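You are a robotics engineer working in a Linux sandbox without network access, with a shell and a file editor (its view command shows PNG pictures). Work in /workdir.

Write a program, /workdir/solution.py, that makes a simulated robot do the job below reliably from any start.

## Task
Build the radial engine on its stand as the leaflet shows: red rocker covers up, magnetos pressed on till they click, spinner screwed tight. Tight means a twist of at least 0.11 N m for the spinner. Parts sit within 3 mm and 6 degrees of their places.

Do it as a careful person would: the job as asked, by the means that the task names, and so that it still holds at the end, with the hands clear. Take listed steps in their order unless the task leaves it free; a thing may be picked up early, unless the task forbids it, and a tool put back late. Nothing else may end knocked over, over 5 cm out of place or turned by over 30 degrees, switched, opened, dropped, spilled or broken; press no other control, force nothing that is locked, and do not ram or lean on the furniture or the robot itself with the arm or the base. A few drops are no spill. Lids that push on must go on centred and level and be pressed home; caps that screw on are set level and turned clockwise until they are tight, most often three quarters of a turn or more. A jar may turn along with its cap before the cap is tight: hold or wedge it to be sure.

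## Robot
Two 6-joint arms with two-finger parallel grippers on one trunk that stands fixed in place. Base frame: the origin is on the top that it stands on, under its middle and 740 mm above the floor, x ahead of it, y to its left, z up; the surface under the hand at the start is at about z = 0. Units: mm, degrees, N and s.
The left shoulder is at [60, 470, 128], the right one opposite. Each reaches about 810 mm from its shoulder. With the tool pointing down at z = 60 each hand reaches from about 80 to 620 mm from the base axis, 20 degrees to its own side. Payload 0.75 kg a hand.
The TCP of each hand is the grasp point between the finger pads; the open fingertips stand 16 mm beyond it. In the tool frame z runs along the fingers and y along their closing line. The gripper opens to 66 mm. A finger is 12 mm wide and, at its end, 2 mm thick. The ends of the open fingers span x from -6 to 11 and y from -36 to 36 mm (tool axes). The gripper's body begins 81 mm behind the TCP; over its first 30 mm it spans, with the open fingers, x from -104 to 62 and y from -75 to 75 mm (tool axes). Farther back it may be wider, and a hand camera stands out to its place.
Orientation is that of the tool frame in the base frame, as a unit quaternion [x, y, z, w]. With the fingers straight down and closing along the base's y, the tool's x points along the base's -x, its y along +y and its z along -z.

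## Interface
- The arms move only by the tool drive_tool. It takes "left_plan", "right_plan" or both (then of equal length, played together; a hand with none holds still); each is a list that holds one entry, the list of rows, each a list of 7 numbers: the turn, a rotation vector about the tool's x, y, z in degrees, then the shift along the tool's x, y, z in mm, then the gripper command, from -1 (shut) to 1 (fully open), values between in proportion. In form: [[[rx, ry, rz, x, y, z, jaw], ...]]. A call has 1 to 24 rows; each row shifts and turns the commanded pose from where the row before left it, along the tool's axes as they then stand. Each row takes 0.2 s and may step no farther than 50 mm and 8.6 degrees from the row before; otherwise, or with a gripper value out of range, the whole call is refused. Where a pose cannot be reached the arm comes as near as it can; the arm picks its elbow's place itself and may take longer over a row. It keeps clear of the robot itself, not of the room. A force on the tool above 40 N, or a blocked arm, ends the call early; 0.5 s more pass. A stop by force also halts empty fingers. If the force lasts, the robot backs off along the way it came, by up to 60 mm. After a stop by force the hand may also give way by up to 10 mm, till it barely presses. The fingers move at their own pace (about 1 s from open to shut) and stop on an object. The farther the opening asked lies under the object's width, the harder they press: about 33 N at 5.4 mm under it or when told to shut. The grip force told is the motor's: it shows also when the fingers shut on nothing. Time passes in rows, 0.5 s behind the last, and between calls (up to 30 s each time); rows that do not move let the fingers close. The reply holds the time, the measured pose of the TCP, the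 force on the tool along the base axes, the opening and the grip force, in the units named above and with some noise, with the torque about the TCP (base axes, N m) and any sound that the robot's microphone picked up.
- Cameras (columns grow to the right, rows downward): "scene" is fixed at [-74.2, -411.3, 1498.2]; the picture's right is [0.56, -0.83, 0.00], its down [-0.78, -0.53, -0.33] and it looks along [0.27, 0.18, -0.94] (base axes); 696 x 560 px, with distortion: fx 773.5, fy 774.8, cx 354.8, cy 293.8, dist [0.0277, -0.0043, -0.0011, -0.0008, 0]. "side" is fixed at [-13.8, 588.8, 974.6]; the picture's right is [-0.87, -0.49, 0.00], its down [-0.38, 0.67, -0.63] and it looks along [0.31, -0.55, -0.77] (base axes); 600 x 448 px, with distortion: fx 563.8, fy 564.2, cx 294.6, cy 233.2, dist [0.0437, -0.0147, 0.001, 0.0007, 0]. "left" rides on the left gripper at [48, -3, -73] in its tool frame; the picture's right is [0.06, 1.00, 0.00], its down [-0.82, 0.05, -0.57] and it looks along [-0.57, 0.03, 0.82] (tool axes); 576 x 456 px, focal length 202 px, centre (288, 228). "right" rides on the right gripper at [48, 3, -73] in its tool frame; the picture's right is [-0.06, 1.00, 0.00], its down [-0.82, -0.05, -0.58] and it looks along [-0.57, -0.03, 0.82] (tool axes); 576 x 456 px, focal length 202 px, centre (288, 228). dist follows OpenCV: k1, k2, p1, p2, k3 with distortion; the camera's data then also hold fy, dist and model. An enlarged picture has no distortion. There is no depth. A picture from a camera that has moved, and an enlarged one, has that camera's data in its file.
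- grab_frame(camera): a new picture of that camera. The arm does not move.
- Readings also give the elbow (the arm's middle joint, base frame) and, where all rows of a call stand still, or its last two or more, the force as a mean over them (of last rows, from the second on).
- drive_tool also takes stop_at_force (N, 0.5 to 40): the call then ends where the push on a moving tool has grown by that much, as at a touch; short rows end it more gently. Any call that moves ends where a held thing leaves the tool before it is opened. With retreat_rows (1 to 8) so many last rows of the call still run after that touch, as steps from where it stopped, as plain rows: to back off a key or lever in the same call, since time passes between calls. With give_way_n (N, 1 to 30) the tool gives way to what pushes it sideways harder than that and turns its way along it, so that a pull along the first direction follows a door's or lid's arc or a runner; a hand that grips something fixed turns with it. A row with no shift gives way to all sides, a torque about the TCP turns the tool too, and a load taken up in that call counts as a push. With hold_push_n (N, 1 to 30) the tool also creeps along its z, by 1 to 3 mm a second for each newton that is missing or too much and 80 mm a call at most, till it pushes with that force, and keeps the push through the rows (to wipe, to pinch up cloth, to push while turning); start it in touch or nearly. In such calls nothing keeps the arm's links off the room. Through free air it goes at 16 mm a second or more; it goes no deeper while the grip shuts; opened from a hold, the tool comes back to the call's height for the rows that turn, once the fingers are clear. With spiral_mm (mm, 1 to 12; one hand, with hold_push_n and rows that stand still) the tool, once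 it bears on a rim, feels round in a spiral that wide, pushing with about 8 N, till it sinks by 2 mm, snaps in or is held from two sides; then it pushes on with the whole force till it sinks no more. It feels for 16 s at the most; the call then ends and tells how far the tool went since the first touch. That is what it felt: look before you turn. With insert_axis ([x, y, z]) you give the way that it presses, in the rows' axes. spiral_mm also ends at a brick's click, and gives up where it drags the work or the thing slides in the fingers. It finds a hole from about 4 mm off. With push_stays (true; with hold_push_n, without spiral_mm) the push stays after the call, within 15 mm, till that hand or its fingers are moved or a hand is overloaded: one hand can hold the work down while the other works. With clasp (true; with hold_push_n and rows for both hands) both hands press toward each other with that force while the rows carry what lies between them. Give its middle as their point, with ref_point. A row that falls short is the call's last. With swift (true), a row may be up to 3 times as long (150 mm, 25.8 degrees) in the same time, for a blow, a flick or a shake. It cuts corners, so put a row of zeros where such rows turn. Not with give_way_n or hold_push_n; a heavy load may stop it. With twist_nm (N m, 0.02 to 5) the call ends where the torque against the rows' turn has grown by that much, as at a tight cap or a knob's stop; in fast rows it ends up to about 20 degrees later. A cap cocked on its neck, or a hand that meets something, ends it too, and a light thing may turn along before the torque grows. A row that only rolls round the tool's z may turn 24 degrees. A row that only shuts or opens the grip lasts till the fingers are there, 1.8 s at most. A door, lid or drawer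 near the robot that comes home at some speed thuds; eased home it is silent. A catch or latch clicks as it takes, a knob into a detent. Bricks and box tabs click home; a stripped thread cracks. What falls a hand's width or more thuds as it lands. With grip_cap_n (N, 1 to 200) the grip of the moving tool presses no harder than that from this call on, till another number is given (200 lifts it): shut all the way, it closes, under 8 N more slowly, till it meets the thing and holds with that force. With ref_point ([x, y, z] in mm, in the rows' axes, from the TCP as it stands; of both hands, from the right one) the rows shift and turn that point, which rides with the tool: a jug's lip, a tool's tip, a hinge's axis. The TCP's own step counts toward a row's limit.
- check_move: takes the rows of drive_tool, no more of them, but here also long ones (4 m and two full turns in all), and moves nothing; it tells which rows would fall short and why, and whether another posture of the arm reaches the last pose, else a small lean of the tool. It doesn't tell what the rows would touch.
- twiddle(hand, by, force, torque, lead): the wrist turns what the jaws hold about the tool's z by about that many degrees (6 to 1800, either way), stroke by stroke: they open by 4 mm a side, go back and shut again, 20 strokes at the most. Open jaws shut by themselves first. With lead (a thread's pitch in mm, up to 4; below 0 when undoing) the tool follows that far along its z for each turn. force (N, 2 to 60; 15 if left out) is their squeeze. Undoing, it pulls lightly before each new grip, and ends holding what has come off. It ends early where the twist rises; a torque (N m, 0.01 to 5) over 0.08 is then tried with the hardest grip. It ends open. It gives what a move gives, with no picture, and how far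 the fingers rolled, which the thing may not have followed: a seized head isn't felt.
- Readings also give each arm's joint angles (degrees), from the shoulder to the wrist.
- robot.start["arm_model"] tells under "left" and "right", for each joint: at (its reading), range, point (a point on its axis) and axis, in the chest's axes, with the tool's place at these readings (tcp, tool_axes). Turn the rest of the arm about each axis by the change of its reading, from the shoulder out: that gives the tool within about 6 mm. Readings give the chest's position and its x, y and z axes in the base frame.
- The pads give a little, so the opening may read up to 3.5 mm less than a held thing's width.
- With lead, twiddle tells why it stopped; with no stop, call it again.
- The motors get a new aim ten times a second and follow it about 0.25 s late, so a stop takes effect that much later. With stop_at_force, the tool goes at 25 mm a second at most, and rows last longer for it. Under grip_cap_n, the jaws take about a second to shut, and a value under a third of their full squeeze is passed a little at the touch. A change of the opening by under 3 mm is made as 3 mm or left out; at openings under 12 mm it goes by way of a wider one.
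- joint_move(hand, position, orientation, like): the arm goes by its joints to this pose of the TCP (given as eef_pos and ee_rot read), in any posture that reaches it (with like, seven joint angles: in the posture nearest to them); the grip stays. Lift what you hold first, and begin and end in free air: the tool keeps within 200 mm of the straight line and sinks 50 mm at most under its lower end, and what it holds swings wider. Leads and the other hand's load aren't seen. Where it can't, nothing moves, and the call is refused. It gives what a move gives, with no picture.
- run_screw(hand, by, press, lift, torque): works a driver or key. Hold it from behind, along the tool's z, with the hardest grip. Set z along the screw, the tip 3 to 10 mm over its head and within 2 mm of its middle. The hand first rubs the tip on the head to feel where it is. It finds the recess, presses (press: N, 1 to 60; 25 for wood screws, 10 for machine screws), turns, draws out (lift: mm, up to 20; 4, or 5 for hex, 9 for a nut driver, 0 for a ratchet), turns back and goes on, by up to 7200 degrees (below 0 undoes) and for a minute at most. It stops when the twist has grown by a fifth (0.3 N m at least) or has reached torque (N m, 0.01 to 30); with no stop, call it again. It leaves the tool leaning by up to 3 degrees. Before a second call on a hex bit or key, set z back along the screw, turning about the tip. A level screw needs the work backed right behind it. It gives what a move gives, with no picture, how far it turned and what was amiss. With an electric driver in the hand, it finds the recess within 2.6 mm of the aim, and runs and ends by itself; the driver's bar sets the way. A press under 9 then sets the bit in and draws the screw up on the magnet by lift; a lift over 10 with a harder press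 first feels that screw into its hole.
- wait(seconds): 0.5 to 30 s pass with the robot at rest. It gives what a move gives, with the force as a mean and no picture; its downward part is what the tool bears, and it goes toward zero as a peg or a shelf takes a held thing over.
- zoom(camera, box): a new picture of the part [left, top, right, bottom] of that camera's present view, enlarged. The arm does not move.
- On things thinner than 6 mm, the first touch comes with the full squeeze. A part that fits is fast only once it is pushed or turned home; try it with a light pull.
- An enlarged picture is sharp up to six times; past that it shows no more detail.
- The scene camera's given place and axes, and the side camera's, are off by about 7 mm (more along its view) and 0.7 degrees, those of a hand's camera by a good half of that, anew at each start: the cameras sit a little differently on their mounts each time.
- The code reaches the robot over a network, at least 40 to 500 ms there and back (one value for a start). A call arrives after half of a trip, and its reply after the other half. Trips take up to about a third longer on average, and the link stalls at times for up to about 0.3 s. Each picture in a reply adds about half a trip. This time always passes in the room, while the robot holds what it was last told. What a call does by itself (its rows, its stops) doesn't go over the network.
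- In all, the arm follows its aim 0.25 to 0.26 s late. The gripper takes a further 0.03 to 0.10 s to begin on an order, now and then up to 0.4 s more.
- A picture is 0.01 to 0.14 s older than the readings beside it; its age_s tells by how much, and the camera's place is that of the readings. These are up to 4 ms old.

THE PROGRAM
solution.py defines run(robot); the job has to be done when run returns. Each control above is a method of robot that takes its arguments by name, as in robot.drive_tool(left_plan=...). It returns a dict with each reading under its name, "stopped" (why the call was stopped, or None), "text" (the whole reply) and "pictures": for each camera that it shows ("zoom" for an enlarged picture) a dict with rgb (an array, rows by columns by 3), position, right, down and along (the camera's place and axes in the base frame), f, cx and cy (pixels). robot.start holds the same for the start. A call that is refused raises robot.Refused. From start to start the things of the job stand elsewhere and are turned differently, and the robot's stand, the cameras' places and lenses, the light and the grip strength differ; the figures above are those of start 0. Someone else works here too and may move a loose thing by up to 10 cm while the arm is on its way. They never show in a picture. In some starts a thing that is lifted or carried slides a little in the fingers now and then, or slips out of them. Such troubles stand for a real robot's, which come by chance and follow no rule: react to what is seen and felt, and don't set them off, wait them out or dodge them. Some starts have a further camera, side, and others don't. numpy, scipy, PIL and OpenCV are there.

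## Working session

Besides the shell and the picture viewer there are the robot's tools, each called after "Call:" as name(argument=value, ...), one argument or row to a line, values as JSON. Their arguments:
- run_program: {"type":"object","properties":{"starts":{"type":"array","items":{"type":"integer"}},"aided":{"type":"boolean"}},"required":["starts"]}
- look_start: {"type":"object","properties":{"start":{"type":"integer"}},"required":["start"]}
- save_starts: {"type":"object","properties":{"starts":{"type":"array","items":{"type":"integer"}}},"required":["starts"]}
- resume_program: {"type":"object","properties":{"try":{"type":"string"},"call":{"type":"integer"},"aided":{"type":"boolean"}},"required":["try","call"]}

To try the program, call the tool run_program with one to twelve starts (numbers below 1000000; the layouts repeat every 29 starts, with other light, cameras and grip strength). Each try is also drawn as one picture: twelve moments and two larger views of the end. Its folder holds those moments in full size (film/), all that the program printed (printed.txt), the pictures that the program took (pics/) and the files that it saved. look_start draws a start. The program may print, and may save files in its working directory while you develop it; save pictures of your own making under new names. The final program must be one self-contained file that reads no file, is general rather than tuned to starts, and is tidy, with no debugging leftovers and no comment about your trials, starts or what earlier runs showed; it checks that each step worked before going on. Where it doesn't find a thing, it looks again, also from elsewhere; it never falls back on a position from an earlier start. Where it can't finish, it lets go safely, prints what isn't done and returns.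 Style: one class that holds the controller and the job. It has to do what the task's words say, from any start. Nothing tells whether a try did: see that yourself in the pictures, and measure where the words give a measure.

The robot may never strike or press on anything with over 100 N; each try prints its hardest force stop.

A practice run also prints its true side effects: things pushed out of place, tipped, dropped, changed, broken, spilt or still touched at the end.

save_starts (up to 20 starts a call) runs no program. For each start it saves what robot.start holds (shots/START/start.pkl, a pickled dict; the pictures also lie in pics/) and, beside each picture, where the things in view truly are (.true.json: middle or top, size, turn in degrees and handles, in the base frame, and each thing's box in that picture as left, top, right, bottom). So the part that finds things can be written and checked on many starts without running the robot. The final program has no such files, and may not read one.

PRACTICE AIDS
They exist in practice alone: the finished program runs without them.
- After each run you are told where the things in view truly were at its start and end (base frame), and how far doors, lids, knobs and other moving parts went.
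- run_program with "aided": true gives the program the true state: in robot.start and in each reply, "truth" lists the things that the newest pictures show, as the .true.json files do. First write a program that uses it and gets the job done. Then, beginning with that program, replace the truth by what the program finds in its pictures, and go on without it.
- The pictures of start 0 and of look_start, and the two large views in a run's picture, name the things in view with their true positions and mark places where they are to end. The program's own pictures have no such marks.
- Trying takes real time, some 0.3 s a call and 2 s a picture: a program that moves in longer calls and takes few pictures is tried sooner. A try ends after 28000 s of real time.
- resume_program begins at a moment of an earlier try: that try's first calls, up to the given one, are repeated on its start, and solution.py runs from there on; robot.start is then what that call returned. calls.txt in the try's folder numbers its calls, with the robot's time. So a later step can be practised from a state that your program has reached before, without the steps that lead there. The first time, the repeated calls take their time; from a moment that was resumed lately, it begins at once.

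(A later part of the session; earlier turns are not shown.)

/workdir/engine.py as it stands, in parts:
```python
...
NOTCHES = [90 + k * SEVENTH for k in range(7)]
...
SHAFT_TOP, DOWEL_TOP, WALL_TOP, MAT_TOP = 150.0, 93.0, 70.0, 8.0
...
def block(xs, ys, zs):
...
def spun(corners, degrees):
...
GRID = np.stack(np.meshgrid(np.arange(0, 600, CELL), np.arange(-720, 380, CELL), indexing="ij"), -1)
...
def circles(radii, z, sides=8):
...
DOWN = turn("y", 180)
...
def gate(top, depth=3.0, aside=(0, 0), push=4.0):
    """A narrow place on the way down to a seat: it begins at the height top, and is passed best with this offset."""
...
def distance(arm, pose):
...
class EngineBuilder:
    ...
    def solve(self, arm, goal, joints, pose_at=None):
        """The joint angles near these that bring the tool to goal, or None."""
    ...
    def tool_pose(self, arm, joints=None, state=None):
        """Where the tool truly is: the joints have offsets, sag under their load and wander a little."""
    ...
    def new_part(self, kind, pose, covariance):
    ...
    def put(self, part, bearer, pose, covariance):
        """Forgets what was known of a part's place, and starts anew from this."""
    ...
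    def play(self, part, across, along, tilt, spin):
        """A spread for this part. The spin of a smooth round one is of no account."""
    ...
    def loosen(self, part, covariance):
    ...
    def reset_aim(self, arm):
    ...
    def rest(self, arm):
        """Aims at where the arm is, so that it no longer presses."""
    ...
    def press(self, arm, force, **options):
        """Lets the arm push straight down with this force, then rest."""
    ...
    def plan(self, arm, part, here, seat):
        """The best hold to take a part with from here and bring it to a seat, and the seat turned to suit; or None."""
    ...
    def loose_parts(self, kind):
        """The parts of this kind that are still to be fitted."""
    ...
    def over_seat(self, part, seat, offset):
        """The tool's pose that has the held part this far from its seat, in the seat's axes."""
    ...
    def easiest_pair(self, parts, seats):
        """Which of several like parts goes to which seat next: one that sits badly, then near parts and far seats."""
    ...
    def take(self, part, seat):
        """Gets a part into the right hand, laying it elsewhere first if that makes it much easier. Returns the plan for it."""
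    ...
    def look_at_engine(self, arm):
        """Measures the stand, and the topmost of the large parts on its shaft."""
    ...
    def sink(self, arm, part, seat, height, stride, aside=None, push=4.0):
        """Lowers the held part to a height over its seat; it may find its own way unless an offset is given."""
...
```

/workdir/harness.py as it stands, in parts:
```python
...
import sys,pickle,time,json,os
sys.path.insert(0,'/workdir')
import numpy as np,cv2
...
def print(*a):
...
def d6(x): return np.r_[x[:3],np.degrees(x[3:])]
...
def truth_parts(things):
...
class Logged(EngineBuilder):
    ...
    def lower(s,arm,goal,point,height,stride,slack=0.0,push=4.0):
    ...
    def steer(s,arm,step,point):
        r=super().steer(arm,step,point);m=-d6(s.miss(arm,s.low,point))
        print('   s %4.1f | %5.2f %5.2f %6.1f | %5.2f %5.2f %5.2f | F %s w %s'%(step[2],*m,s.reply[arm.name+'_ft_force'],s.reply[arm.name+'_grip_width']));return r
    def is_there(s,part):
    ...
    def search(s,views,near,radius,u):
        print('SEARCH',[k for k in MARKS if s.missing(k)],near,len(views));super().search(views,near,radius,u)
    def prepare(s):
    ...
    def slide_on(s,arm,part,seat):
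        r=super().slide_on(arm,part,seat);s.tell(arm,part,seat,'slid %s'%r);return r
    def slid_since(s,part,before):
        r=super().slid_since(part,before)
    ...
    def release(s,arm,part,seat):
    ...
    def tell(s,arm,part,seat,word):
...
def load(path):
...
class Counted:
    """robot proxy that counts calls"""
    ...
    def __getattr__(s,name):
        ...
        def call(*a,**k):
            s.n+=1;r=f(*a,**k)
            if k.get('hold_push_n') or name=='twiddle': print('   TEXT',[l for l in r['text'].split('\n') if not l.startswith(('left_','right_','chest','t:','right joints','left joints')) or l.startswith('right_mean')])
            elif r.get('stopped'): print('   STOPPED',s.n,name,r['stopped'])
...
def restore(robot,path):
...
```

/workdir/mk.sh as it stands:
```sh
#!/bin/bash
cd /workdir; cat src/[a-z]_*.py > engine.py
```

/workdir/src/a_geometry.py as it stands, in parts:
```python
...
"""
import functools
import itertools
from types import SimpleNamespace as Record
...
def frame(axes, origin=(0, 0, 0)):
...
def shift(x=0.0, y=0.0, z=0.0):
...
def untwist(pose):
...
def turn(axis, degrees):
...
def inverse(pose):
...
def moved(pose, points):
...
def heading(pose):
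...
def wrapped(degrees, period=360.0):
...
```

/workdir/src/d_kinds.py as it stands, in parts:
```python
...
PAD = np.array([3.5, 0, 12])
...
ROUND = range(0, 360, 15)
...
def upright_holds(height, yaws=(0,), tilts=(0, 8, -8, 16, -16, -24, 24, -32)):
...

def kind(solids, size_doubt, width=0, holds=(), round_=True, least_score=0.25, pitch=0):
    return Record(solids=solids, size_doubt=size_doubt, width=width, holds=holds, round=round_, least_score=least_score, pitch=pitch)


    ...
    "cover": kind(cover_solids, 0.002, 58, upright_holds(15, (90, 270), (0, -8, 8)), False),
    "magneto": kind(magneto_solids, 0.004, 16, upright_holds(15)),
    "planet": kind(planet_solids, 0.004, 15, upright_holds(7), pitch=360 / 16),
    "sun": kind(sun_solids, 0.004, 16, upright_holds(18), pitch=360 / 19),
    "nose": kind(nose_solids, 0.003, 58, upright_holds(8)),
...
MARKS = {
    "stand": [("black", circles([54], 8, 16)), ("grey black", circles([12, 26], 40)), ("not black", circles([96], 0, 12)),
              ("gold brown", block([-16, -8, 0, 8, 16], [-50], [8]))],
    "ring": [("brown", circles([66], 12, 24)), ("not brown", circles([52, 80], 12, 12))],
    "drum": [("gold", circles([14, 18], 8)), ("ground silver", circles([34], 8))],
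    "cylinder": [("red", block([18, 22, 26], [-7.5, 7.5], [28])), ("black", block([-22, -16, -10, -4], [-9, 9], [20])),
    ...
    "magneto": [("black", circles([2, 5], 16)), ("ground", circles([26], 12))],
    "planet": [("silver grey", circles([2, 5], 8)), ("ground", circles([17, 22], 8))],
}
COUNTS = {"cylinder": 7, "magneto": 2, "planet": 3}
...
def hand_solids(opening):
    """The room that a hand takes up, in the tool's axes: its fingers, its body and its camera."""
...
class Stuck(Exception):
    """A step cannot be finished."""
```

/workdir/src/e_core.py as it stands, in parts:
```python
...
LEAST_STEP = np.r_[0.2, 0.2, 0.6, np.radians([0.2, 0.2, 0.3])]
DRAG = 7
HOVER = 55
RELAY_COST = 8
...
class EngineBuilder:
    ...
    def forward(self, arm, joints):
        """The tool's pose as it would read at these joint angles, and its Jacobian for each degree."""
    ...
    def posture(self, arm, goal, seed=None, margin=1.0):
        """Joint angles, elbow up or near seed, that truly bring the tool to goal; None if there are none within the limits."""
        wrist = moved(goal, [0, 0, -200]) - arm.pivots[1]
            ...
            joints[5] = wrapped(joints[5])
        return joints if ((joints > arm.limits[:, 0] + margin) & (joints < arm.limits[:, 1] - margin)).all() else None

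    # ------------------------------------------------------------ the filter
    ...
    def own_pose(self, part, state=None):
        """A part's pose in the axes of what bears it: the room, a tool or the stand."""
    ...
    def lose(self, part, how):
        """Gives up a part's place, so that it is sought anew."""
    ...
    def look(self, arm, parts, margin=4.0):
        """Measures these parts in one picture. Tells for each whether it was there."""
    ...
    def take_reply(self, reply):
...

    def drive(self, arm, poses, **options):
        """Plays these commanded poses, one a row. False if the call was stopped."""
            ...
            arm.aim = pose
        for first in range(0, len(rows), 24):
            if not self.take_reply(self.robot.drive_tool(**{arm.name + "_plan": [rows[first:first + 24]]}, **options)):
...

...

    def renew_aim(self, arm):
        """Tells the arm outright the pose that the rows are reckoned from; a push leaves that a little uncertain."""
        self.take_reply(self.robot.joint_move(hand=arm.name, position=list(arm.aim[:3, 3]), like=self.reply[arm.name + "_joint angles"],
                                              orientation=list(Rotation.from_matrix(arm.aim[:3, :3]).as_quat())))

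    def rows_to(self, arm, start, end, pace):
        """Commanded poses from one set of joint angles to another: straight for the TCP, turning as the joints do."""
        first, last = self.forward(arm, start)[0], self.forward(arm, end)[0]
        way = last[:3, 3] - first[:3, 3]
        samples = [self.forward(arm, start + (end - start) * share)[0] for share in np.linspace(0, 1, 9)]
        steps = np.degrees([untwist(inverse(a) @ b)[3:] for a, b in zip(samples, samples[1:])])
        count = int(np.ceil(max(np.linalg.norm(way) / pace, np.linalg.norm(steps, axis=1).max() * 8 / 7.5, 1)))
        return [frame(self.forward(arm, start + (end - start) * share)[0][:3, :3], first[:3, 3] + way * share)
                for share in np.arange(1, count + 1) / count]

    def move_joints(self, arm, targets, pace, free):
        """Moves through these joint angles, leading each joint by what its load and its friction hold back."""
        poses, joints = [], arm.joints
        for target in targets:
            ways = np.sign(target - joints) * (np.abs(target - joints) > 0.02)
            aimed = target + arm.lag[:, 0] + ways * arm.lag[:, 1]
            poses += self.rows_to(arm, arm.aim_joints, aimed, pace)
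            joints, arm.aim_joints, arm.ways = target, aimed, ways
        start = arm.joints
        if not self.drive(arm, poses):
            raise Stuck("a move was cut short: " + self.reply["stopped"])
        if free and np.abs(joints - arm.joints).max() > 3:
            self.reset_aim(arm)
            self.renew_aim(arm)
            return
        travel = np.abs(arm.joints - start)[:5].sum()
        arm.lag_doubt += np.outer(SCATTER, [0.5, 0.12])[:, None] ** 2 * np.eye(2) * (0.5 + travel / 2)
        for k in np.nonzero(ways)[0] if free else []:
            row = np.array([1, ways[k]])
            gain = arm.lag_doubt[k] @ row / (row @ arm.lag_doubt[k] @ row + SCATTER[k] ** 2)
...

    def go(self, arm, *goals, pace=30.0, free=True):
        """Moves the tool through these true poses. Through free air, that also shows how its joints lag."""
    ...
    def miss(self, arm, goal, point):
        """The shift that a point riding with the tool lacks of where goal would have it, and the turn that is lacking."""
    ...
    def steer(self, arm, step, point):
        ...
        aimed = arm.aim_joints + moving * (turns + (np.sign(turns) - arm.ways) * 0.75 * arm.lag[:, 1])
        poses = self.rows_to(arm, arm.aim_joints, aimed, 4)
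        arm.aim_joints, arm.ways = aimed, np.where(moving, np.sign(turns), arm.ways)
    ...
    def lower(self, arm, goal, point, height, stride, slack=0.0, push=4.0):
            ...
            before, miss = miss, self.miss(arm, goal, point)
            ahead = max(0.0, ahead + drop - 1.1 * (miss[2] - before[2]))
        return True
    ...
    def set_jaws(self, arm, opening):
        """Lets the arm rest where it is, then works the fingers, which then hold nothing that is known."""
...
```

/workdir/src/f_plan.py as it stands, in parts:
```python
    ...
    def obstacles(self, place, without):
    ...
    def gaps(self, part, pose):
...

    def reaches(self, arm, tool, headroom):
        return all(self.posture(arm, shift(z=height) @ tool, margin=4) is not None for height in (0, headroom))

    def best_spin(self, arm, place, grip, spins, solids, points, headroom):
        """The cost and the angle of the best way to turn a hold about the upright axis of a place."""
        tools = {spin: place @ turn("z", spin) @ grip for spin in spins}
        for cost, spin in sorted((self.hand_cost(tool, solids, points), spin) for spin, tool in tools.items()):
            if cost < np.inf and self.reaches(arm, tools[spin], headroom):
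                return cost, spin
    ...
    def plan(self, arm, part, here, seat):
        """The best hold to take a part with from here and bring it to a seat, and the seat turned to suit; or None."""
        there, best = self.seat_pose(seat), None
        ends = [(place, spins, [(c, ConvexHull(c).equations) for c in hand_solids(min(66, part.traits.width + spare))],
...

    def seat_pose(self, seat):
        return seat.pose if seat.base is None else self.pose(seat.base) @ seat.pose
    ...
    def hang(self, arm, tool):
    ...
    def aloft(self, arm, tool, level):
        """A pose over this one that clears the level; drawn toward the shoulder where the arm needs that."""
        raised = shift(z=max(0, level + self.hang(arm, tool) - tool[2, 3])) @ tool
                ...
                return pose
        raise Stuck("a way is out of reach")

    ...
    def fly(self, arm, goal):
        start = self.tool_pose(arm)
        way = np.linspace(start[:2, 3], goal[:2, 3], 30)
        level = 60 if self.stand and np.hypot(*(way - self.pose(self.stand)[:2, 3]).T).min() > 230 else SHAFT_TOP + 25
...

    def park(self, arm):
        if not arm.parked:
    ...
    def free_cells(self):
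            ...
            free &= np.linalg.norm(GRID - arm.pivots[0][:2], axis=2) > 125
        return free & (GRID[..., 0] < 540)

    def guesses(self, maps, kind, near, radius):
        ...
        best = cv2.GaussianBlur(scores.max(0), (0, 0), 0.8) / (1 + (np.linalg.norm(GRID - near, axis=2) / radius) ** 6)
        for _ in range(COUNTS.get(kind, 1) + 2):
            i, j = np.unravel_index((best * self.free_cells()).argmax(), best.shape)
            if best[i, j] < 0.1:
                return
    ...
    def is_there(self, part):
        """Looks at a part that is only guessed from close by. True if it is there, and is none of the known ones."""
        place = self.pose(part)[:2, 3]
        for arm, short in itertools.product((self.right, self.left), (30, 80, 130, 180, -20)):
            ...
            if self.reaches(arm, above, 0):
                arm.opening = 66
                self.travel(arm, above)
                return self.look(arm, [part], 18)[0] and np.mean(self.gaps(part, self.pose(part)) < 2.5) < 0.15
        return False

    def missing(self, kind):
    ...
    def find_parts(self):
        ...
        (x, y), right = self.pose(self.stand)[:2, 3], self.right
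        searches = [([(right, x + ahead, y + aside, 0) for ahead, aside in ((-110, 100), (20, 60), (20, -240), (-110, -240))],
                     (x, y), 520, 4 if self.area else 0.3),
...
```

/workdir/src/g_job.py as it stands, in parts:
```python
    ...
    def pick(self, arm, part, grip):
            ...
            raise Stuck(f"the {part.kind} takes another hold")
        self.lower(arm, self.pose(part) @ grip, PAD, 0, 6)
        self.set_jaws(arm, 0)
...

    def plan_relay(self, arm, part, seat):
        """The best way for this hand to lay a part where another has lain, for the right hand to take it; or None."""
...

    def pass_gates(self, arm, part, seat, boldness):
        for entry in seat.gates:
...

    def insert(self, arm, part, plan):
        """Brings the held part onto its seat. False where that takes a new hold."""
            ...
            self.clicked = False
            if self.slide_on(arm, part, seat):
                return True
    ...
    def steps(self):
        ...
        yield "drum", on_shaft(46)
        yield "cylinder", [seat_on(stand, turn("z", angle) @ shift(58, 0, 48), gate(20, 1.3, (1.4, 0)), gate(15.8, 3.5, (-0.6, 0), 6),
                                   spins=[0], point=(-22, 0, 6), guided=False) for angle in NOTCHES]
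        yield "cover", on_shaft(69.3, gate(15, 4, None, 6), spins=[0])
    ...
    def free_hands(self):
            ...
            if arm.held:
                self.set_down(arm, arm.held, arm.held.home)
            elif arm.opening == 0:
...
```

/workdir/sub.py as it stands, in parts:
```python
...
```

```bash
cd /workdir && cat > /tmp/e3.py <<'EOF'
import sys;sys.path.insert(0,'/workdir')
from sub import *
sub('src/a_geometry.py','import functools\n','import contextlib\nimport functools\n')
# kinds
sub('src/d_kinds.py','''    "planet": [("silver grey", circles([2, 5], 8)), ("ground", circles([17, 22], 8))],''',
'''    "planet": [("silver grey", circles([2, 5], 8)), ("not ground", circles([2, 5], 8))]
    + [("ground", spun(block([-21, -16, 16, 21], [0], [8]), a)) for a in (0, 45, 90, 135)],''')
sub('src/d_kinds.py','upright_holds(7), pitch=360 / 16)','upright_holds(7), least_score=0.16, pitch=360 / 16)')
sub('src/d_kinds.py','upright_holds(18), pitch=360 / 19)','upright_holds(18), least_score=0.18, pitch=360 / 19)')
sub('src/d_kinds.py','least_score=0.25, pitch=0','least_score=0.21, pitch=0')
sub('src/d_kinds.py','16, upright_holds(15)),','16, upright_holds(15) + [(grip, cost + 1) for grip, cost in upright_holds(25)]),')
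# core
sub('src/e_core.py','''        return joints if ((joints > arm.limits[:, 0] + margin) & (joints < arm.limits[:, 1] - margin)).all() else None
''','''        within = ((joints > arm.limits[:, 0] + margin) & (joints < arm.limits[:, 1] - margin)).all()
        elbow_out = -arm.side * np.sin(np.radians(joints[0])) * np.sin(np.radians(min(0, joints[1] + 11))) * UPPER_ARM
        return joints if within and elbow_out < 75 - 4 * margin else None
''')
sub('src/e_core.py','''None if there are none within the limits."""''','''None if there are none within the limits,
        or if the elbow would swing out behind the shoulder over the table's edge."""''')
sub('src/e_core.py','DRAG = 7\n','UPPER_ARM = 306\nDRAG = 7\n')
between('src/e_core.py','    def drive(self, arm, poses','        for first in range(0, len(rows), 24):','''    def rows(self, arm, poses):
        steps = [untwist(inverse(before) @ pose) for before, pose in zip([arm.aim] + poses, poses)]
        return [[float(v) for v in np.r_[np.degrees(step[3:]), step[:3], arm.opening / 33 - 1]] for step in steps]

    def drive(self, arm, poses, **options):
        """Plays these commanded poses, one a row. False if the call was stopped."""
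        rows, arm.aim = self.rows(arm, poses), poses[-1]
''')
between('src/e_core.py','    def renew_aim(self','        travel = np.abs(arm.joints - start)','''    def renew_aim(self, arm):
        """Tells the arm outright the pose that the rows are reckoned from; a push or a shortfall leaves that uncertain."""
        with contextlib.suppress(self.robot.Refused):
            self.take_reply(self.robot.joint_move(
                hand=arm.name, position=list(arm.aim[:3, 3]), like=self.reply[arm.name + "_joint angles"],
                orientation=list(Rotation.from_matrix(arm.aim[:3, :3]).as_quat())))

    def path(self, arm, start, end, count):
        """Commanded poses from one set of joint angles to another. Up and down, the TCP goes straight."""
        poses = [self.forward(arm, joints)[0] for joints in np.linspace(start, end, count + 1)]
        if np.linalg.norm(poses[-1][:2, 3] - poses[0][:2, 3]) > 60:
            return poses
        return [frame(pose[:3, :3], place) for pose, place in zip(poses, np.linspace(poses[0][:3, 3], poses[-1][:3, 3], count + 1))]

    def paced_path(self, arm, start, end, pace):
        samples = self.path(arm, start, end, 8)
        steps = np.array([untwist(inverse(before) @ pose) for before, pose in zip(samples, samples[1:])])
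        rows = max(np.linalg.norm(steps[:, :3], axis=1).max() / pace, np.degrees(np.linalg.norm(steps[:, 3:], axis=1).max()) / 7.5)
        return self.path(arm, start, end, max(1, int(np.ceil(8 * rows))))[1:]

    def move_joints(self, arm, targets, pace, free):
        """Moves through these joint angles, leading each joint by what its load and its friction hold back."""
        poses, joints = [], arm.joints
        for target in targets:
            ways = np.sign(target - joints) * (np.abs(target - joints) > 0.02)
            aimed = np.clip(target + arm.lag[:, 0] + ways * arm.lag[:, 1], arm.limits[:, 0] + 0.5, arm.limits[:, 1] - 0.5)
            poses += self.paced_path(arm, arm.aim_joints, aimed, pace)
            joints, arm.aim_joints, arm.ways = target, aimed, ways
        start = arm.joints
        if not self.drive(arm, poses):
            raise Stuck("a move was cut short: " + self.reply["stopped"])
        if free and np.abs(joints - arm.joints).max() > 1.5:
            self.renew_aim(arm)
''')
sub('src/e_core.py','poses = self.rows_to(arm, arm.aim_joints, aimed, 4)','poses = self.paced_path(arm, arm.aim_joints, aimed, 4)')
sub('src/e_core.py','ahead = max(0.0, ahead + drop - 1.1 * (miss[2] - before[2]))','ahead = max(0.0, ahead + drop - 1.1 * max(0.0, miss[2] - before[2]))')
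# plan
sub('src/f_plan.py','''    def best_spin(self''','''    def clears_body(self, arm, tool):
        """Near the robot's feet, asks it whether the hand could come there, and a little nearer and lower still."""
        inward = min((np.r_[foot - tool[:2, 3], 0] for foot in (arm.pivots[0][:2], np.zeros(2))), key=np.linalg.norm)
        if np.linalg.norm(inward) > 240:
            return True
        joints = self.posture(arm, shift(*inward / np.linalg.norm(inward) * 4 - [0, 0, 4]) @ tool)
        if joints is None:
            return False
        rows = self.rows(arm, self.path(arm, arm.aim_joints, joints, 6)[1:])
        return "fall short" not in self.robot.check_move(**{arm.name + "_plan": [rows]})["text"]

    def best_spin(self''')
sub('src/f_plan.py','''    def best_spin(self, arm, place, grip, spins, solids, points, headroom):
        """The cost and the angle of the best way to turn a hold about the upright axis of a place."""''','''    def best_spin(self, arm, grip, limit, place, spins, solids, points, headroom):
        """The cost and the angle of the best way to turn a hold about the upright axis of a place, if it is under the limit."""''')
sub('src/f_plan.py','''            if cost < np.inf and self.reaches(arm, tools[spin], headroom):''','''            if cost < limit and self.reaches(arm, tools[spin], headroom) and self.clears_body(arm, tools[spin]):''')
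between('src/f_plan.py','        there, best = self.seat_pose(seat), None','    def seat_pose','''        def room(place, spins, spare, headroom):
            solids = [(corners, ConvexHull(corners).equations) for corners in hand_solids(min(66, part.traits.width + spare))]
            return place, spins, solids, self.obstacles(place, part), headroom

        start = room(here, ROUND if part.traits.round else [0], 14, HOVER)
        end = room(self.seat_pose(seat), seat.spins, 7, seat.gates[0].top + 22)
        best, limit = None, np.inf
        for grip, cost in part.traits.holds:
            setting, seat_spin = self.best_spin(arm, grip, limit - cost, *end)
            taking, spin = self.best_spin(arm, grip, limit - cost - setting, *start) if setting < np.inf else (np.inf, 0)
            if taking < np.inf:
                limit = cost + taking + setting
                best = Record(cost=limit, grip=turn("z", spin) @ grip,
                              seat=Record(**{**vars(seat), "pose": seat.pose @ turn("z", seat_spin - spin)}))
        return best

''')
between('src/f_plan.py','        """A pose over this one that clears','        raise Stuck("a way is out','''        """A pose over this one that clears the level; drawn toward the shoulder or turned a little where the arm needs that."""
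        raised = shift(*tool[:2, 3], max(tool[2, 3], level + self.hang(arm, tool)))
        inward = np.r_[arm.pivots[0][:2] - tool[:2, 3], 0]
        for drawn, spin in itertools.product(range(0, 200, 15), (0, -5, 5)):
            pose = shift(*inward / np.linalg.norm(inward) * drawn) @ raised @ turn("z", spin) @ frame(tool[:3, :3])
            if self.posture(arm, pose, margin=2) is not None:
                return pose
''')
between('src/f_plan.py','        way = np.linspace(start[:2, 3]','    def park','''        if np.abs(untwist(inverse(start) @ goal) / [25, 25, 25, 0.2, 0.2, 0.2]).max() < 1:
            self.go(arm, goal)
            return
        low = [self.posture(arm, self.aloft(arm, pose, 60)) for pose in (start, goal)]
        way = np.array([pose[:2, 3] for pose in self.path(arm, *low, 20)])
        level = 60 if self.stand and np.hypot(*(way - self.pose(self.stand)[:2, 3]).T).min() > 230 else SHAFT_TOP + 25
        self.go(arm, self.aloft(arm, start, level), self.aloft(arm, goal, level), goal)

''')
sub('src/f_plan.py','return free & (GRID[..., 0] < 540)','return free & (GRID[..., 0] > 90) & (GRID[..., 0] < 540)')
sub('src/f_plan.py','''range(COUNTS.get(kind, 1) + 2):
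            i, j = np.unravel_index((best * self.free_cells()).argmax(), best.shape)
            if best[i, j] < 0.1:''','''range(COUNTS.get(kind, 1) + 3):
            i, j = np.unravel_index((best * self.free_cells()).argmax(), best.shape)
            if best[i, j] < 0.07:''')
sub('src/f_plan.py','''                arm.opening = 66
                self.travel(arm, above)
                return self.look(arm, [part], 18)[0] and np.mean(self.gaps(part, self.pose(part)) < 2.5) < 0.15
''','''                arm.opening = 66
                with contextlib.suppress(Stuck):
                    self.travel(arm, above)
                    return self.look(arm, [part], 18)[0] and np.mean(self.gaps(part, self.pose(part)) < 2.5) < 0.15
''')
sub('src/f_plan.py','[(right, x + ahead, y + aside, 0) for ahead, aside in ((-110, 100), (20, 60), (20, -240), (-110, -240))]',
 '[(right, ahead, y + aside, 0) for ahead, aside in ((235, 120), (400, 60), (400, -240), (235, -240))]')
# job
between('src/g_job.py','        self.lower(arm, self.pose(part) @ grip, PAD, 0, 6)','        place = self.pose(part)','''        if not any(self.lower(arm, self.pose(part) @ grip, PAD, height, 6) for height in (0, 1, 2)):
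            raise Stuck(f"the fingers do not come down to the {part.kind}")
        self.set_jaws(arm, 0)
        for _ in range(2):
            if self.reply[arm.name + "_grip_width"] > part.traits.width + 0.5:
                self.set_jaws(arm, part.traits.width + 6)
                self.set_jaws(arm, 0)
        if abs(self.reply[arm.name + "_grip_width"] - part.traits.width + 1) > 4:
            self.lose(part, "did not come well between the fingers")
''')
sub('src/g_job.py','''    def plan_relay(self''','''    def lay_back(self, arm, part):
        """Sets the held part down where it came from or where another has lain, turned as the arm needs it."""
        homes = [part.home] + [other.home for other in self.parts if other.bearer is self.stand]
        for home, spin in itertools.product(homes, (0, -15, 15, -30, 30, -60, 60, -90, 90, 180)):
            spot = home @ turn("z", spin)
            tool = spot @ inverse(self.own_pose(part))
            unmoved = home is part.home and spin == 0
            if self.reaches(arm, tool, 25, 2) and (unmoved or self.gaps(part, spot).min() > 8):
                self.set_down(arm, part, spot)
                return
        raise Stuck(f"there is no place to lay the {part.kind}")

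    def plan_relay(self''')
sub('src/g_job.py','self.set_down(arm, arm.held, arm.held.home)','self.lay_back(arm, arm.held)')
sub('src/f_plan.py','''    def reaches(self, arm, tool, headroom):
        return all(self.posture(arm, shift(z=height) @ tool, margin=4)''','''    def reaches(self, arm, tool, headroom, margin=4):
        return all(self.posture(arm, shift(z=height) @ tool, margin=margin)''')
sub('harness.py','''r=super().steer(arm,step,point);m=-d6(s.miss(arm,s.low,point))''','''r=super().steer(arm,step,point);m=-d6(s.miss(arm,s.low,point))
        if getattr(s,'seat',None): m=d6(np.r_[s.offset(arm.held,s.seat),untwist(inverse(s.seat_pose(s.seat))@s.pose(arm.held))[3:]])''')
sub('harness.py','''        r=super().slide_on(arm,part,seat);''','''        s.seat=seat
        try: r=super().slide_on(arm,part,seat)
        finally: s.seat=None
        ''')
sub('harness.py',"print('SEARCH',[k for k in MARKS if s.missing(k)],near,len(views))","print('SEARCH',[k[:3] for k in MARKS if s.missing(k)],np.round(near),len(views))")
sub('harness.py',"s.n+=1;r=f(*a,**k)\n","r=f(*a,**k);s.n+=1\n")
EOF
python /tmp/e3.py && ./mk.sh && python -c "import harness" && grep -n 'checkpoint\|does not go' runs/026_start29/log.txt | sed -n 1,12p | cut -c1-70; grep -c check_move runs/027_start41/calls.txt; grep -n -i 'refus' runs/026_start41/calls.txt | head -3; tail -1 runs/026_start41/calls.txt; grep 'checkpoint end' runs/026_start41/log.txt
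```

```text
78:== checkpoint start call 82 t 117.8 real 102
118:== checkpoint 0 call 117 t 156.0 real 144
182:== checkpoint 1 call 175 t 221.5 real 202
226:== checkpoint 2 call 211 t 271.6 real 255
272:== checkpoint 3 call 250 t 325.2 real 314
321:== checkpoint 4 call 292 t 378.3 real 368
368:== checkpoint 5 call 331 t 427.7 real 416
442:!! Trying again: the cylinder does not go on in this hold.
504:== checkpoint 6 call 441 t 550.7 real 563
552:== checkpoint 7 call 481 t 596.8 real 613
600:== checkpoint 8 call 520 t 641.8 real 659
659:== checkpoint 9 call 565 t 710.9 real 742
680
633 791.8 s drive_tool
== checkpoint end call 640 t 791.8 real 827
```

```bash
cd /workdir && cat > solution.py <<'EOF'
import sys
sys.path.insert(0,'/workdir')
from harness import *
def run(robot):
    b=restore(robot,'026_start29/cp_5.pkl');arm=b.right
    for k,seats in b.steps():
        if k=='cylinder': break
    done=[p for p in b.parts if p.kind==k and p.bearer is b.stand]
    seats=[s for s in seats if not any(np.linalg.norm(b.offset(p,s))<8 for p in done)]
    part,seat=b.easiest_pair(b.loose_parts(k),seats);plan=b.take(part,seat);seat=plan.seat;b.seat=seat
    F=lambda:np.array(b.reply['right_ft_force'])
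    def state(): return '%s F%s'%(d6(np.r_[b.offset(part,seat),untwist(inverse(b.seat_pose(seat))@b.pose(part))[3:]]).round(1),(F()@b.seat_pose(seat)[:3,:3]).round())
    with open('exp.txt','w') as f:
      for rad,tan in [(-0.6,0),(-0.6,0.7),(-0.6,-0.7),(-0.6,1.2),(-0.6,-1.2),(0,0),(0,0.7),(0,-0.7),(0,1.2),(0,-1.2),(-0.6,0),(-1.2,0),(0.5,0),(-0.6,1.7),(-0.6,-1.7)]:
        b.travel(arm,b.over_seat(part,seat,(1.4,0,40)));b.go(arm,b.over_seat(part,seat,(1.4,0,32)),pace=5)
        b.loosen(part,b.play(part,.3,.3,.5,.5));b.look(arm,[part]);b.look_at_engine(arm)
        b.sink(arm,part,seat,18.7,2.2,(1.4,tan))
        point=moved(b.own_pose(part),seat.point)
        b.steer(arm,b.miss(arm,b.over_seat(part,seat,(rad,tan,0)),point)*[.8,.8,0,0,0,0],point)
        ok=b.sink(arm,part,seat,11.5,2.2,(rad,tan),2.5)
        line=f'{rad} {tan} {ok} '+state()
        if not ok:
            b.rest(arm)
            lower=b.solve(arm,shift(z=-10)@b.tool_pose(arm),arm.joints,b.tool_pose);way=(inverse(b.forward(arm,arm.joints)[0])@b.forward(arm,lower)[0])[:3,3]
            t=b.seat_pose(seat)[:3,1];a=arm.aim
            b.drive(arm,[a]+[shift(*(t*s))@a for s in (1,2,3,2,1,0,-1,-2,-3,-2,-1,0)],hold_push_n=3,insert_axis=list(way/np.linalg.norm(way)));b.reset_aim(arm)
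            line+=' -> '+state();b.look(arm,[part]);line+=' seen '+state().split('F')[0]
        f.write(line+'\n');f.flush()
        b.go(arm,shift(z=40-b.offset(part,seat)[2])@b.tool_pose(arm),pace=5,free=False);b.renew_aim(arm)
EOF
```

```text
(no output)
```

Call:
resume_program(
  try="026_start29",
  call=331,
)

```text
start 29: the program ran to its end; ended at 723 s after 275 calls; force stops 0; side effects: radial cylinder is still touched; picture: runs/028_start29/film.png
truly, at the start (base frame, mm): engine stand middle [332.0, -189.0, 75.0], turned -109.0 degrees; exhaust ring middle [290.0, -427.0, 15.0], turned -91.0 degrees; cam drum middle [290.0, -427.0, 20.0], turned -91.0 degrees; engine cylinder middle [198.0, -39.0, 24.0], turned -79.0 degrees; engine cylinder middle [180.0, 53.0, 24.0], turned -79.0 degrees; engine cylinder middle [263.0, -27.0, 24.0], turned -79.0 degrees; engine cylinder middle [245.0, 66.0, 24.0], turned -79.0 degrees; engine cylinder middle [328.0, -14.0, 24.0], turned -79.0 degrees; engine cylinder middle [310.0, 78.0, 24.0], turned -79.0 degrees; engine cylinder middle [393.0, -2.0, 24.0], turned -79.0 degrees; front crankcase middle [441.0, -409.0, 23.0], turned -91.0 degrees; planet gear middle [333.0, -556.0, 14.0], turned -91.0 degrees; planet gear middle [381.0, -557.0, 14.0], turned -91.0 degrees; planet gear middle [429.0, -558.0, 14.0], turned -91.0 degrees; sun gear middle [477.0, -560.0, 19.0], turned -91.0 degrees; nose case middle [386.0, 94.0, 24.0], turned -79.0 degrees
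truly, at the end (base frame, mm): engine stand middle [332.0, -190.0, 75.0], turned -109.0 degrees; exhaust ring middle [332.0, -190.0, 41.0], turned 160.0 degrees; cam drum middle [332.0, -190.0, 58.0], turned -154.0 degrees; engine cylinder middle [382.0, -158.0, 64.0], turned 32.0 degrees; engine cylinder middle [339.0, -131.0, 64.0], turned 84.0 degrees; engine cylinder middle [350.0, -246.0, 106.0], turned -71.0 degrees; engine cylinder middle [388.0, -209.0, 64.0], turned -19.0 degrees; engine cylinder middle [328.0, -14.0, 24.0], turned -79.0 degrees; engine cylinder middle [290.0, -148.0, 64.0], turned 135.0 degrees; engine cylinder middle [393.0, -2.0, 24.0], turned -79.0 degrees; front crankcase middle [441.0, -409.0, 23.0], turned -91.0 degrees; planet gear middle [333.0, -556.0, 14.0], turned -91.0 degrees; planet gear middle [381.0, -557.0, 14.0], turned -91.0 degrees; planet gear middle [429.0, -558.0, 14.0], turned -91.0 degrees; sun gear middle [477.0, -560.0, 19.0], turned -91.0 degrees; nose case middle [386.0, 94.0, 24.0], turned -79.0 degrees
```

```bash
cd /workdir && cat runs/028*/exp.txt | sed 's/  */ /g;s/\[ /[/g'; grep TEXT runs/028*/log.txt | head -2 | cut -c1-300
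```

```text
-0.6 0 True [-0.3 0.3 9.8 0.1 0. -0.3] F[1. 2. 5.]
-0.6 0.7 False [0.7 0. 13.6 0.1 0.1 -0.2] F[3. -0. 12.] -> [0.5 0.1 3.5 0.7 0.2 -0. ] F[0. -4. 4.] seen [0.5 -0. 3.6 0.8 0.2 0. ] 
-0.6 -0.7 True [0.5 -0.3 11.2 0.1 0. -0.1] F[1. 1. 4.]
-0.6 1.2 False [-0.3 0.6 12.9 -0. 0.1 -0.2] F[2. -2. 15.] -> [-0.1 0.5 12.4 0.3 0.1 0.1] F[2. -2. 7.] seen [-0.3 0.3 13.5 0.7 2.7 0.4] 
-0.6 -1.2 True [0.1 -0.5 11.7 0.1 -0.1 -0.3] F[1. 3. 5.]
0 0 True [-0.1 -0.1 9.5 0.1 0. 0.4] F[0. 1. 3.]
0 0.7 True [0.2 0.6 10. -0.1 -0. -0.2] F[0. 2. 4.]
0 -0.7 True [0.5 -0.1 10.2 0.1 -0.1 -0.2] F[2. -6. -1.]
0 1.2 False [0.9 0.5 13.8 0.1 0.1 0.3] F[2. -1. 15.] -> [0.8 0.4 11.7 0.5 0.2 0.3] F[2. -4. 4.] seen [0.7 0.4 11.8 0.5 0.4 0.3] 
0 -1.2 True [0.7 -0.6 11.8 0.2 -0.2 -0.6] F[1. 1. 3.]
-0.6 0 True [1. -0.4 11.4 0.2 0. -0.6] F[1. 2. 6.]
-1.2 0 True [1.5 0.2 12. 0.1 -0.4 -0.4] F[4. 1. 6.]
0.5 0 True [0.4 -0.3 10.9 0. -0.2 0.3] F[-0. 3. 4.]
-0.6 1.7 False [1.5 2.3 15.2 0. -0.3 0.1] F[2. -0. 12.] -> [1.5 0.8 13.4 0.1 -0.3 0.3] F[-0. 1. 8.] seen [1.5 0.8 13.5 0.1 -0.1 0.3] 
-0.6 -1.7 True [0.4 -0.3 10.9 0.2 0.1 -0.7] F[-1. 7. 6.]
   TEXT ['hardest press of base, trunk or arm so far: 58 N', 'stops so far: 1']
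   TEXT ['hardest press of base, trunk or arm so far: 58 N', 'stops so far: 1']
```

```bash
cd /workdir && cat > solution.py <<'EOF'
import sys
sys.path.insert(0,'/workdir')
from harness import *
def run(robot):
    b=restore(robot,'026_start56/cp_2.pkl');arm=b.right
    for k,seats in b.steps():
        if k=='cylinder': break
    F=lambda:np.array(b.reply['right_ft_force'])
    def state(): return '%s F%s'%(np.round(b.offset(part,seat),1),(F()@b.seat_pose(seat)[:3,:3]).round())
    def gate2(tan):
        point=moved(b.own_pose(part),seat.point)
        b.steer(arm,b.miss(arm,b.over_seat(part,seat,(-0.4,tan,0)),point)*[.8,.8,0,0,0,0],point)
        return b.sink(arm,part,seat,11,2.2,(-0.4,tan),2.5)
    with open('exp.txt','w') as f:
     for n in range(6):
      done=[p for p in b.parts if p.kind==k and p.bearer is b.stand]
      seats=[s for s in seats if not any(np.linalg.norm(b.offset(p,s))<8 for p in done)]
      part,seat=b.easiest_pair(b.loose_parts(k),seats);plan=b.take(part,seat);seat=plan.seat
      f.write('seat %.0f hold %s\n'%(heading(b.seat_pose(seat)),plan.grip[:3,0].round(1)))
      for tan in (1.1,-1.1,1.1,-1.1):
        b.travel(arm,b.over_seat(part,seat,(1.4,0,40)));b.go(arm,b.over_seat(part,seat,(1.4,0,32)),pace=5)
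        b.loosen(part,b.play(part,.3,.3,.5,.5));b.look(arm,[part]);b.look_at_engine(arm)
        b.sink(arm,part,seat,18.7,2.2,(1.4,tan))
        ok=gate2(tan);line=f'{tan} {ok} '+state()
        if not ok:
            b.rest(arm);ok=gate2(-0.7*tan);line+=f' -> {ok} '+state()
        f.write(line+'\n');f.flush()
        b.go(arm,shift(z=40-b.offset(part,seat)[2])@b.tool_pose(arm),pace=5,free=False);b.renew_aim(arm)
      if not b.insert(arm,part,plan): f.write('FAILED\n');return
      b.release(arm,part,seat)
EOF
grep 'checkpoint 2 ' runs/026_start56/log.txt
```

```text
== checkpoint 2 call 206 t 269.8 real 259
```

Call:
resume_program(
  try="026_start56",
  call=206,
)

```text
start 56: the program ran to its end; ended at 1099 s after 732 calls; force stops 0; side effects: none; picture: runs/029_start56/film.png
truly, at the start (base frame, mm): engine stand middle [413.0, -182.0, 75.0], turned -65.0 degrees; exhaust ring middle [265.0, -374.0, 15.0], turned -96.0 degrees; cam drum middle [265.0, -374.0, 20.0], turned -96.0 degrees; engine cylinder middle [178.0, 50.0, 24.0], turned -106.0 degrees; engine cylinder middle [204.0, 140.0, 24.0], turned -106.0 degrees; engine cylinder middle [241.0, 31.0, 24.0], turned -106.0 degrees; engine cylinder middle [268.0, 122.0, 24.0], turned -106.0 degrees; engine cylinder middle [305.0, 13.0, 24.0], turned -106.0 degrees; engine cylinder middle [331.0, 103.0, 24.0], turned -106.0 degrees; engine cylinder middle [368.0, -6.0, 24.0], turned -106.0 degrees; front crankcase middle [416.0, -367.0, 23.0], turned -96.0 degrees; planet gear middle [298.0, -506.0, 14.0], turned -96.0 degrees; planet gear middle [346.0, -510.0, 14.0], turned -96.0 degrees; planet gear middle [393.0, -515.0, 14.0], turned -96.0 degrees; sun gear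 middle [441.0, -520.0, 19.0], turned -96.0 degrees; nose case middle [406.0, 82.0, 24.0], turned -106.0 degrees
truly, at the end (base frame, mm): engine stand middle [412.0, -182.0, 75.0], turned -65.0 degrees; exhaust ring middle [412.0, -182.0, 41.0], turned -177.0 degrees; cam drum middle [412.0, -183.0, 58.0], turned -162.0 degrees; engine cylinder middle [465.0, -209.0, 64.0], turned -27.0 degrees; engine cylinder middle [353.0, -181.0, 64.0], turned 179.0 degrees; engine cylinder middle [467.0, -158.0, 64.0], turned 23.0 degrees; engine cylinder middle [374.0, -228.0, 64.0], turned -130.0 degrees; engine cylinder middle [427.0, -125.0, 64.0], turned 76.0 degrees; engine cylinder middle [376.0, -135.0, 64.0], turned 128.0 degrees; engine cylinder middle [424.0, -241.0, 64.0], turned -80.0 degrees; front crankcase middle [416.0, -367.0, 23.0], turned -96.0 degrees; planet gear middle [298.0, -506.0, 14.0], turned -96.0 degrees; planet gear middle [346.0, -510.0, 14.0], turned -96.0 degrees; planet gear middle [393.0, -515.0, 14.0], turned -96.0 degrees; sun gear middle [441.0, -520.0, 19.0], turned -96.0 degrees; nose case middle [406.0, 82.0, 24.0], turned -106.0 degrees
```

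```bash
cd /workdir && cat runs/029*/exp.txt | sed 's/  */ /g;s/\[ /[/g'
```

```text
seat 26 hold [1. -0. -0.1]
1.1 True [-0.1 -0.1 11.5] F[21. 6. 1.]
-1.1 True [-0.6 -0.3 9.2] F[25. 7. 2.]
1.1 True [-0.1 -0.3 7.5] F[25. 8. -1.]
-1.1 True [-0.3 -0.5 10.5] F[23. 6. 1.]
seat 129 hold [-1. 0. 0.3]
1.1 True [-0.5 0.5 10. ] F[1. -5. 5.]
-1.1 False [-0.1 -0.6 14. ] F[3. -3. 10.] -> True [-0.2 0.5 10.2] F[5. -17. -1.]
1.1 True [-0.4 0.2 11. ] F[1. -4. 4.]
-1.1 False [-0.4 -0.9 14.2] F[-1. 3. 7.] -> True [-0.6 0.2 10.7] F[1. -4. 4.]
seat -26 hold [1. -0. -0.1]
1.1 False [-0.1 1.1 14. ] F[1. 2. 7.] -> True [0.2 -0.1 11.3] F[8. 10. -1.]
-1.1 True [-0.7 -0.2 11.5] F[-0. 1. 5.]
1.1 True [-0.1 -0.1 9.1] F[-8. -11. -1.]
-1.1 True [0.2 -0.2 11. ] F[3. 5. 4.]
seat -78 hold [1. -0. -0.1]
1.1 False [0.1 0.2 13.3] F[1. 0. 13.] -> True [0.5 -0.3 11.1] F[0. -1. -5.]
-1.1 True [0.2 -0.3 11.4] F[-0. 2. 5.]
1.1 True [0.3 -0.7 9.6] F[5. -9. -1.]
-1.1 True [0. -0.6 10.7] F[-0. 5. 4.]
seat 179 hold [-1. 0. 0.3]
1.1 True [0. -0. 9.9] F[-2. -4. 5.]
-1.1 False [-0.4 -2.4 15.6] F[2. -2. 9.] -> True [-0.2 0.3 10.1] F[2. 0. 4.]
1.1 True [-0.5 0.1 10.1] F[1. 0. 4.]
-1.1 True [-0.3 -0.4 9.8] F[1. -1. 5.]
seat -130 hold [-1. -0. 0.3]
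1.1 False [-0.3 1.4 18.9] F[3. 2. 13.] -> False [-1.6 0.2 20.1] F[-0. 1. 8.]
-1.1 True [-0.4 -0.4 9.8] F[0. 2. 6.]
1.1 False [-0.6 0.4 13.5] F[6. -0. 15.] -> True [-0.4 0.2 11.1] F[0. 2. 6.]
-1.1 True [-0.1 -0.3 9.8] F[-1. 1. 5.]
```

```bash
cd /workdir && cat > /tmp/e4.py <<'EOF'
import sys;sys.path.insert(0,'/workdir')
from sub import *
between('src/g_job.py','    def pass_gates(self','    def insert(self','''    def pass_gates(self, arm, part, seat, boldness, across):
        for entry in seat.gates:
            entered = self.offset(part, seat)[2] < entry.top - 1
            aside = None if entry.aside is None else np.multiply(entry.aside, 0 if entered else boldness) + (0, across)
            if entry is not seat.gates[0] and not self.sink(arm, part, seat, entry.top + 3, 7):
                return
            if entry is not seat.gates[0] and aside is not None and self.offset(part, seat)[2] > entry.passed:
                point = moved(self.own_pose(part), seat.point)
                self.steer(arm, self.miss(arm, self.over_seat(part, seat, (*aside, 0)), point) * [0.8, 0.8, 0, 0, 0, 0], point)
            if not self.sink(arm, part, seat, entry.passed, 2.2, aside, entry.push):
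                return
        if self.sink(arm, part, seat, 4, 5 if seat.guided else 3.5, push=min(4, seat.push)):
            self.sink(arm, part, seat, -0.3, 2.5, push=seat.push)

    def slide_on(self, arm, part, seat):
        """Takes a guided part down to its seat, feeling for the way where it is blocked. True once it is home."""
        for _ in range(4):
            self.pass_gates(arm, part, seat, 1, 0)
            height = self.offset(part, seat)[2]
            if height < 1.5 or self.clicked:
                return True
            self.press(arm, 5, spiral_mm=2)
            self.look(arm, [part])
            if self.offset(part, seat)[2] > height - 1:
                break
        return self.offset(part, seat)[2] < 2.2

    def ease_in(self, arm, part, seat):
        """Takes any other part down to its seat. Where it catches, it eases off and tries more to one side, then the other."""
        before, across = self.own_pose(part), 0
        for attempt in range(4):
            self.pass_gates(arm, part, seat, 1 + 0.5 * attempt, across)
            across = -np.copysign(0.7, across or self.offset(part, seat)[1])
            self.rest(arm)
            self.look(arm, [part])
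            if self.is_home(part, seat, 2.2):
                return True
            if (self.slid_since(part, before) > (1.5, 3)).any():
                break
        return False

''')
sub('src/g_job.py','            if self.slide_on(arm, part, seat):','            if (self.slide_on if seat.guided else self.ease_in)(arm, part, seat):')
sub('src/g_job.py','''gate(20, 1.3, (1.4, 0)), gate(15.8, 3.5, (-0.6, 0), 6),
                                   spins=[0], point=(-22, 0, 6), guided=False) for angle in NOTCHES]''','''gate(20, 1.3, (1.4, 0), 2.5),
                                   gate(15.8, 4.8, (-0.5, 0), 2.5), spins=[0], point=(-22, 0, 6), push=3, guided=False)
                           for angle in NOTCHES]''')
sub('harness.py','''    def slid_since(''','''    def ease_in(s,arm,part,seat):
        s.seat=seat
        try: r=super().ease_in(arm,part,seat)
        finally: s.seat=None
        s.tell(arm,part,seat,'slid %s'%r);return r
    def slid_since(''')
EOF
python /tmp/e4.py && ./mk.sh && cat > solution.py <<'EOF'
import sys,glob
sys.path.insert(0,'/workdir')
from harness import *
def run(robot):
    b=EngineBuilder(Counted(robot));arm=b.right;f=open('exp.txt','w')
    b.go(arm,shift(300,-420,220)@DOWN)
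    for n in range(29):
        things={};b.parts=[];n0=b.robot.n
        for g in glob.glob(f'/workdir/shots/{n}/pics/*.true.json'):
            for t in json.load(open(g))['things']: things[(t['name'],tuple(t['centre']))]=t
        for k,T in truth_parts(things.values()):
            p=b.new_part(k,shift(5)@T,np.eye(6)*1e-6)
            if k=='stand': b.stand=p
        places=np.array([b.pose(p)[:2,3] for p in b.parts]);b.area=Record(front=places[:,0].max()+25,right=min(places[:,1].min()-15,-595))
        try:
          for k,seats in b.steps():
            mine=[p for p in b.parts if p.kind==k]
            if k=='magneto': break
            for p,s in zip(mine,seats): b.put(p,b.stand,s.pose,np.eye(6)*1e-6)
        except Exception as e: continue
        part=min(mine,key=lambda p:distance(arm,b.pose(p)));b.parts=[p for p in b.parts if p.kind!='magneto' or p is part]
        plan=b.plan(arm,part,b.pose(part),seats[0])
        if plan:
            tool=b.pose(part)@plan.grip;pts=moved(tool,np.vstack(hand_solids(30)))
            f.write(f'{n} {b.pose(part)[:2,3].round()} cost {plan.cost:.1f} h {moved(plan.grip,PAD)[2]:.0f} z{tool[:2,2].round(1)} yaw {wrapped(heading(tool)+180):.0f} ymin {pts[:,1].min():.0f} checks {b.robot.n-n0}\n')
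        else: f.write(f'{n} NONE {b.robot.n-n0}\n')
        f.flush()
EOF
```

```text
(no output)
```

Call:
run_program(
  starts=[41],
)

```text
start 41: the program ran to its end; ended at 86 s after 219 calls; force stops 0; side effects: none; picture: runs/030_start41/film.png
truly, at the start (base frame, mm): engine stand middle [403.0, -199.0, 75.0], turned -111.0 degrees; exhaust ring middle [247.0, -406.0, 15.0], turned -90.0 degrees; cam drum middle [247.0, -406.0, 20.0], turned -90.0 degrees; engine cylinder middle [201.0, -42.0, 24.0], turned -70.0 degrees; engine cylinder middle [169.0, 46.0, 24.0], turned -70.0 degrees; engine cylinder middle [263.0, -20.0, 24.0], turned -70.0 degrees; engine cylinder middle [231.0, 68.0, 24.0], turned -70.0 degrees; engine cylinder middle [325.0, 2.0, 24.0], turned -70.0 degrees; engine cylinder middle [294.0, 91.0, 24.0], turned -70.0 degrees; engine cylinder middle [387.0, 24.0, 24.0], turned -70.0 degrees; front crankcase middle [396.0, -383.0, 23.0], turned -90.0 degrees; planet gear middle [294.0, -533.0, 14.0], turned -90.0 degrees; planet gear middle [342.0, -533.0, 14.0], turned -90.0 degrees; planet gear middle [390.0, -533.0, 14.0], turned -90.0 degrees; sun gear middle [438.0, -532.0, 19.0], turned -90.0 degrees; nose case middle [367.0, 118.0, 24.0], turned -70.0 degrees
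truly, at the end (base frame, mm): engine stand middle [403.0, -199.0, 75.0], turned -111.0 degrees; exhaust ring middle [247.0, -406.0, 15.0], turned -90.0 degrees; cam drum middle [247.0, -406.0, 20.0], turned -90.0 degrees; engine cylinder middle [201.0, -42.0, 24.0], turned -70.0 degrees; engine cylinder middle [169.0, 46.0, 24.0], turned -70.0 degrees; engine cylinder middle [263.0, -20.0, 24.0], turned -70.0 degrees; engine cylinder middle [231.0, 68.0, 24.0], turned -70.0 degrees; engine cylinder middle [325.0, 2.0, 24.0], turned -70.0 degrees; engine cylinder middle [294.0, 91.0, 24.0], turned -70.0 degrees; engine cylinder middle [387.0, 24.0, 24.0], turned -70.0 degrees; front crankcase middle [396.0, -383.0, 23.0], turned -90.0 degrees; planet gear middle [294.0, -533.0, 14.0], turned -90.0 degrees; planet gear middle [342.0, -533.0, 14.0], turned -90.0 degrees; planet gear middle [390.0, -533.0, 14.0], turned -90.0 degrees; sun gear middle [438.0, -532.0, 19.0], turned -90.0 degrees; nose case middle [367.0, 118.0, 24.0], turned -70.0 degrees
```

```bash
cd /workdir && cat runs/030*/exp.txt | sed 's/  */ /g;s/\[ /[/g'
```

```text
0 [245. -554.] cost 3.4 h 15 z[-0.1 -0.4] yaw 74 ymin -593 checks 4
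1 [214. -568.] cost 6.0 h 15 z[-0.3 -0.4] yaw 58 ymin -608 checks 17
2 [248. -563.] cost 3.6 h 15 z[0. -0.4] yaw 97 ymin -599 checks 4
3 [238. -531.] cost 2.0 h 15 z[-0. -0.1] yaw 84 ymin -599 checks 2
4 [231. -548.] cost 2.7 h 15 z[-0. -0.3] yaw 89 ymin -598 checks 3
5 [225. -506.] cost 1.1 h 15 z[0. -0.] yaw -1 ymin -583 checks 1
6 [205. -518.] cost 1.8 h 15 z[0. 0.] yaw 6 ymin -599 checks 3
7 [216. -535.] cost 3.7 h 15 z[-0.3 -0.3] yaw 44 ymin -600 checks 15
8 [211. -558.] cost 7.2 h 15 z[-0.4 -0.4] yaw 44 ymin -612 checks 23
9 [245. -524.] cost 1.6 h 15 z[-0. 0.] yaw 177 ymin -602 checks 1
10 [244. -520.] cost 1.3 h 15 z[-0. 0.] yaw 177 ymin -598 checks 1
11 [234. -577.] cost 5.1 h 25 z[0. -0.5] yaw 95 ymin -595 checks 8
12 [204. -534.] cost 3.5 h 15 z[0. 0.] yaw 0 ymin -609 checks 9
13 [258. -547.] cost 2.7 h 15 z[-0. -0.3] yaw 89 ymin -597 checks 3
14 [219. -573.] cost 5.1 h 25 z[-0.1 -0.5] yaw 74 ymin -596 checks 12
15 [246. -587.] cost 4.4 h 15 z[-0.1 -0.5] yaw 84 ymin -606 checks 5
16 [258. -551.] cost 3.4 h 15 z[-0.2 -0.4] yaw 68 ymin -594 checks 4
17 [196. -560.] cost 12.6 h 15 z[-0.5 -0.2] yaw 24 ymin -629 checks 27
18 [239. -501.] cost 1.1 h 15 z[0. -0.] yaw -6 ymin -587 checks 1
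19 [224. -461.] cost 1.1 h 15 z[0. -0.] yaw -5 ymin -545 checks 3
20 [238. -542.] cost 2.6 h 15 z[-0. -0.3] yaw 86 ymin -593 checks 3
21 [236. -567.] cost 3.9 h 15 z[0. -0.4] yaw 94 ymin -602 checks 4
22 [206. -572.] cost 12.7 h 15 z[-0.4 -0.4] yaw 46 ymin -624 checks 15
23 [229. -549.] cost 3.3 h 15 z[-0.1 -0.3] yaw 76 ymin -603 checks 5
24 [239. -501.] cost 1.1 h 15 z[0. 0.] yaw 0 ymin -576 checks 1
25 [208. -545.] cost 4.2 h 15 z[-0.4 -0.4] yaw 47 ymin -596 checks 17
26 [223. -536.] cost 3.4 h 15 z[-0.2 -0.3] yaw 55 ymin -592 checks 14
27 [209. -496.] cost 1.8 h 15 z[-0.1 0. ] yaw -6 ymin -585 checks 6
28 [209. -501.] cost 1.8 h 15 z[-0.1 -0. ] yaw 3 ymin -579 checks 7
```

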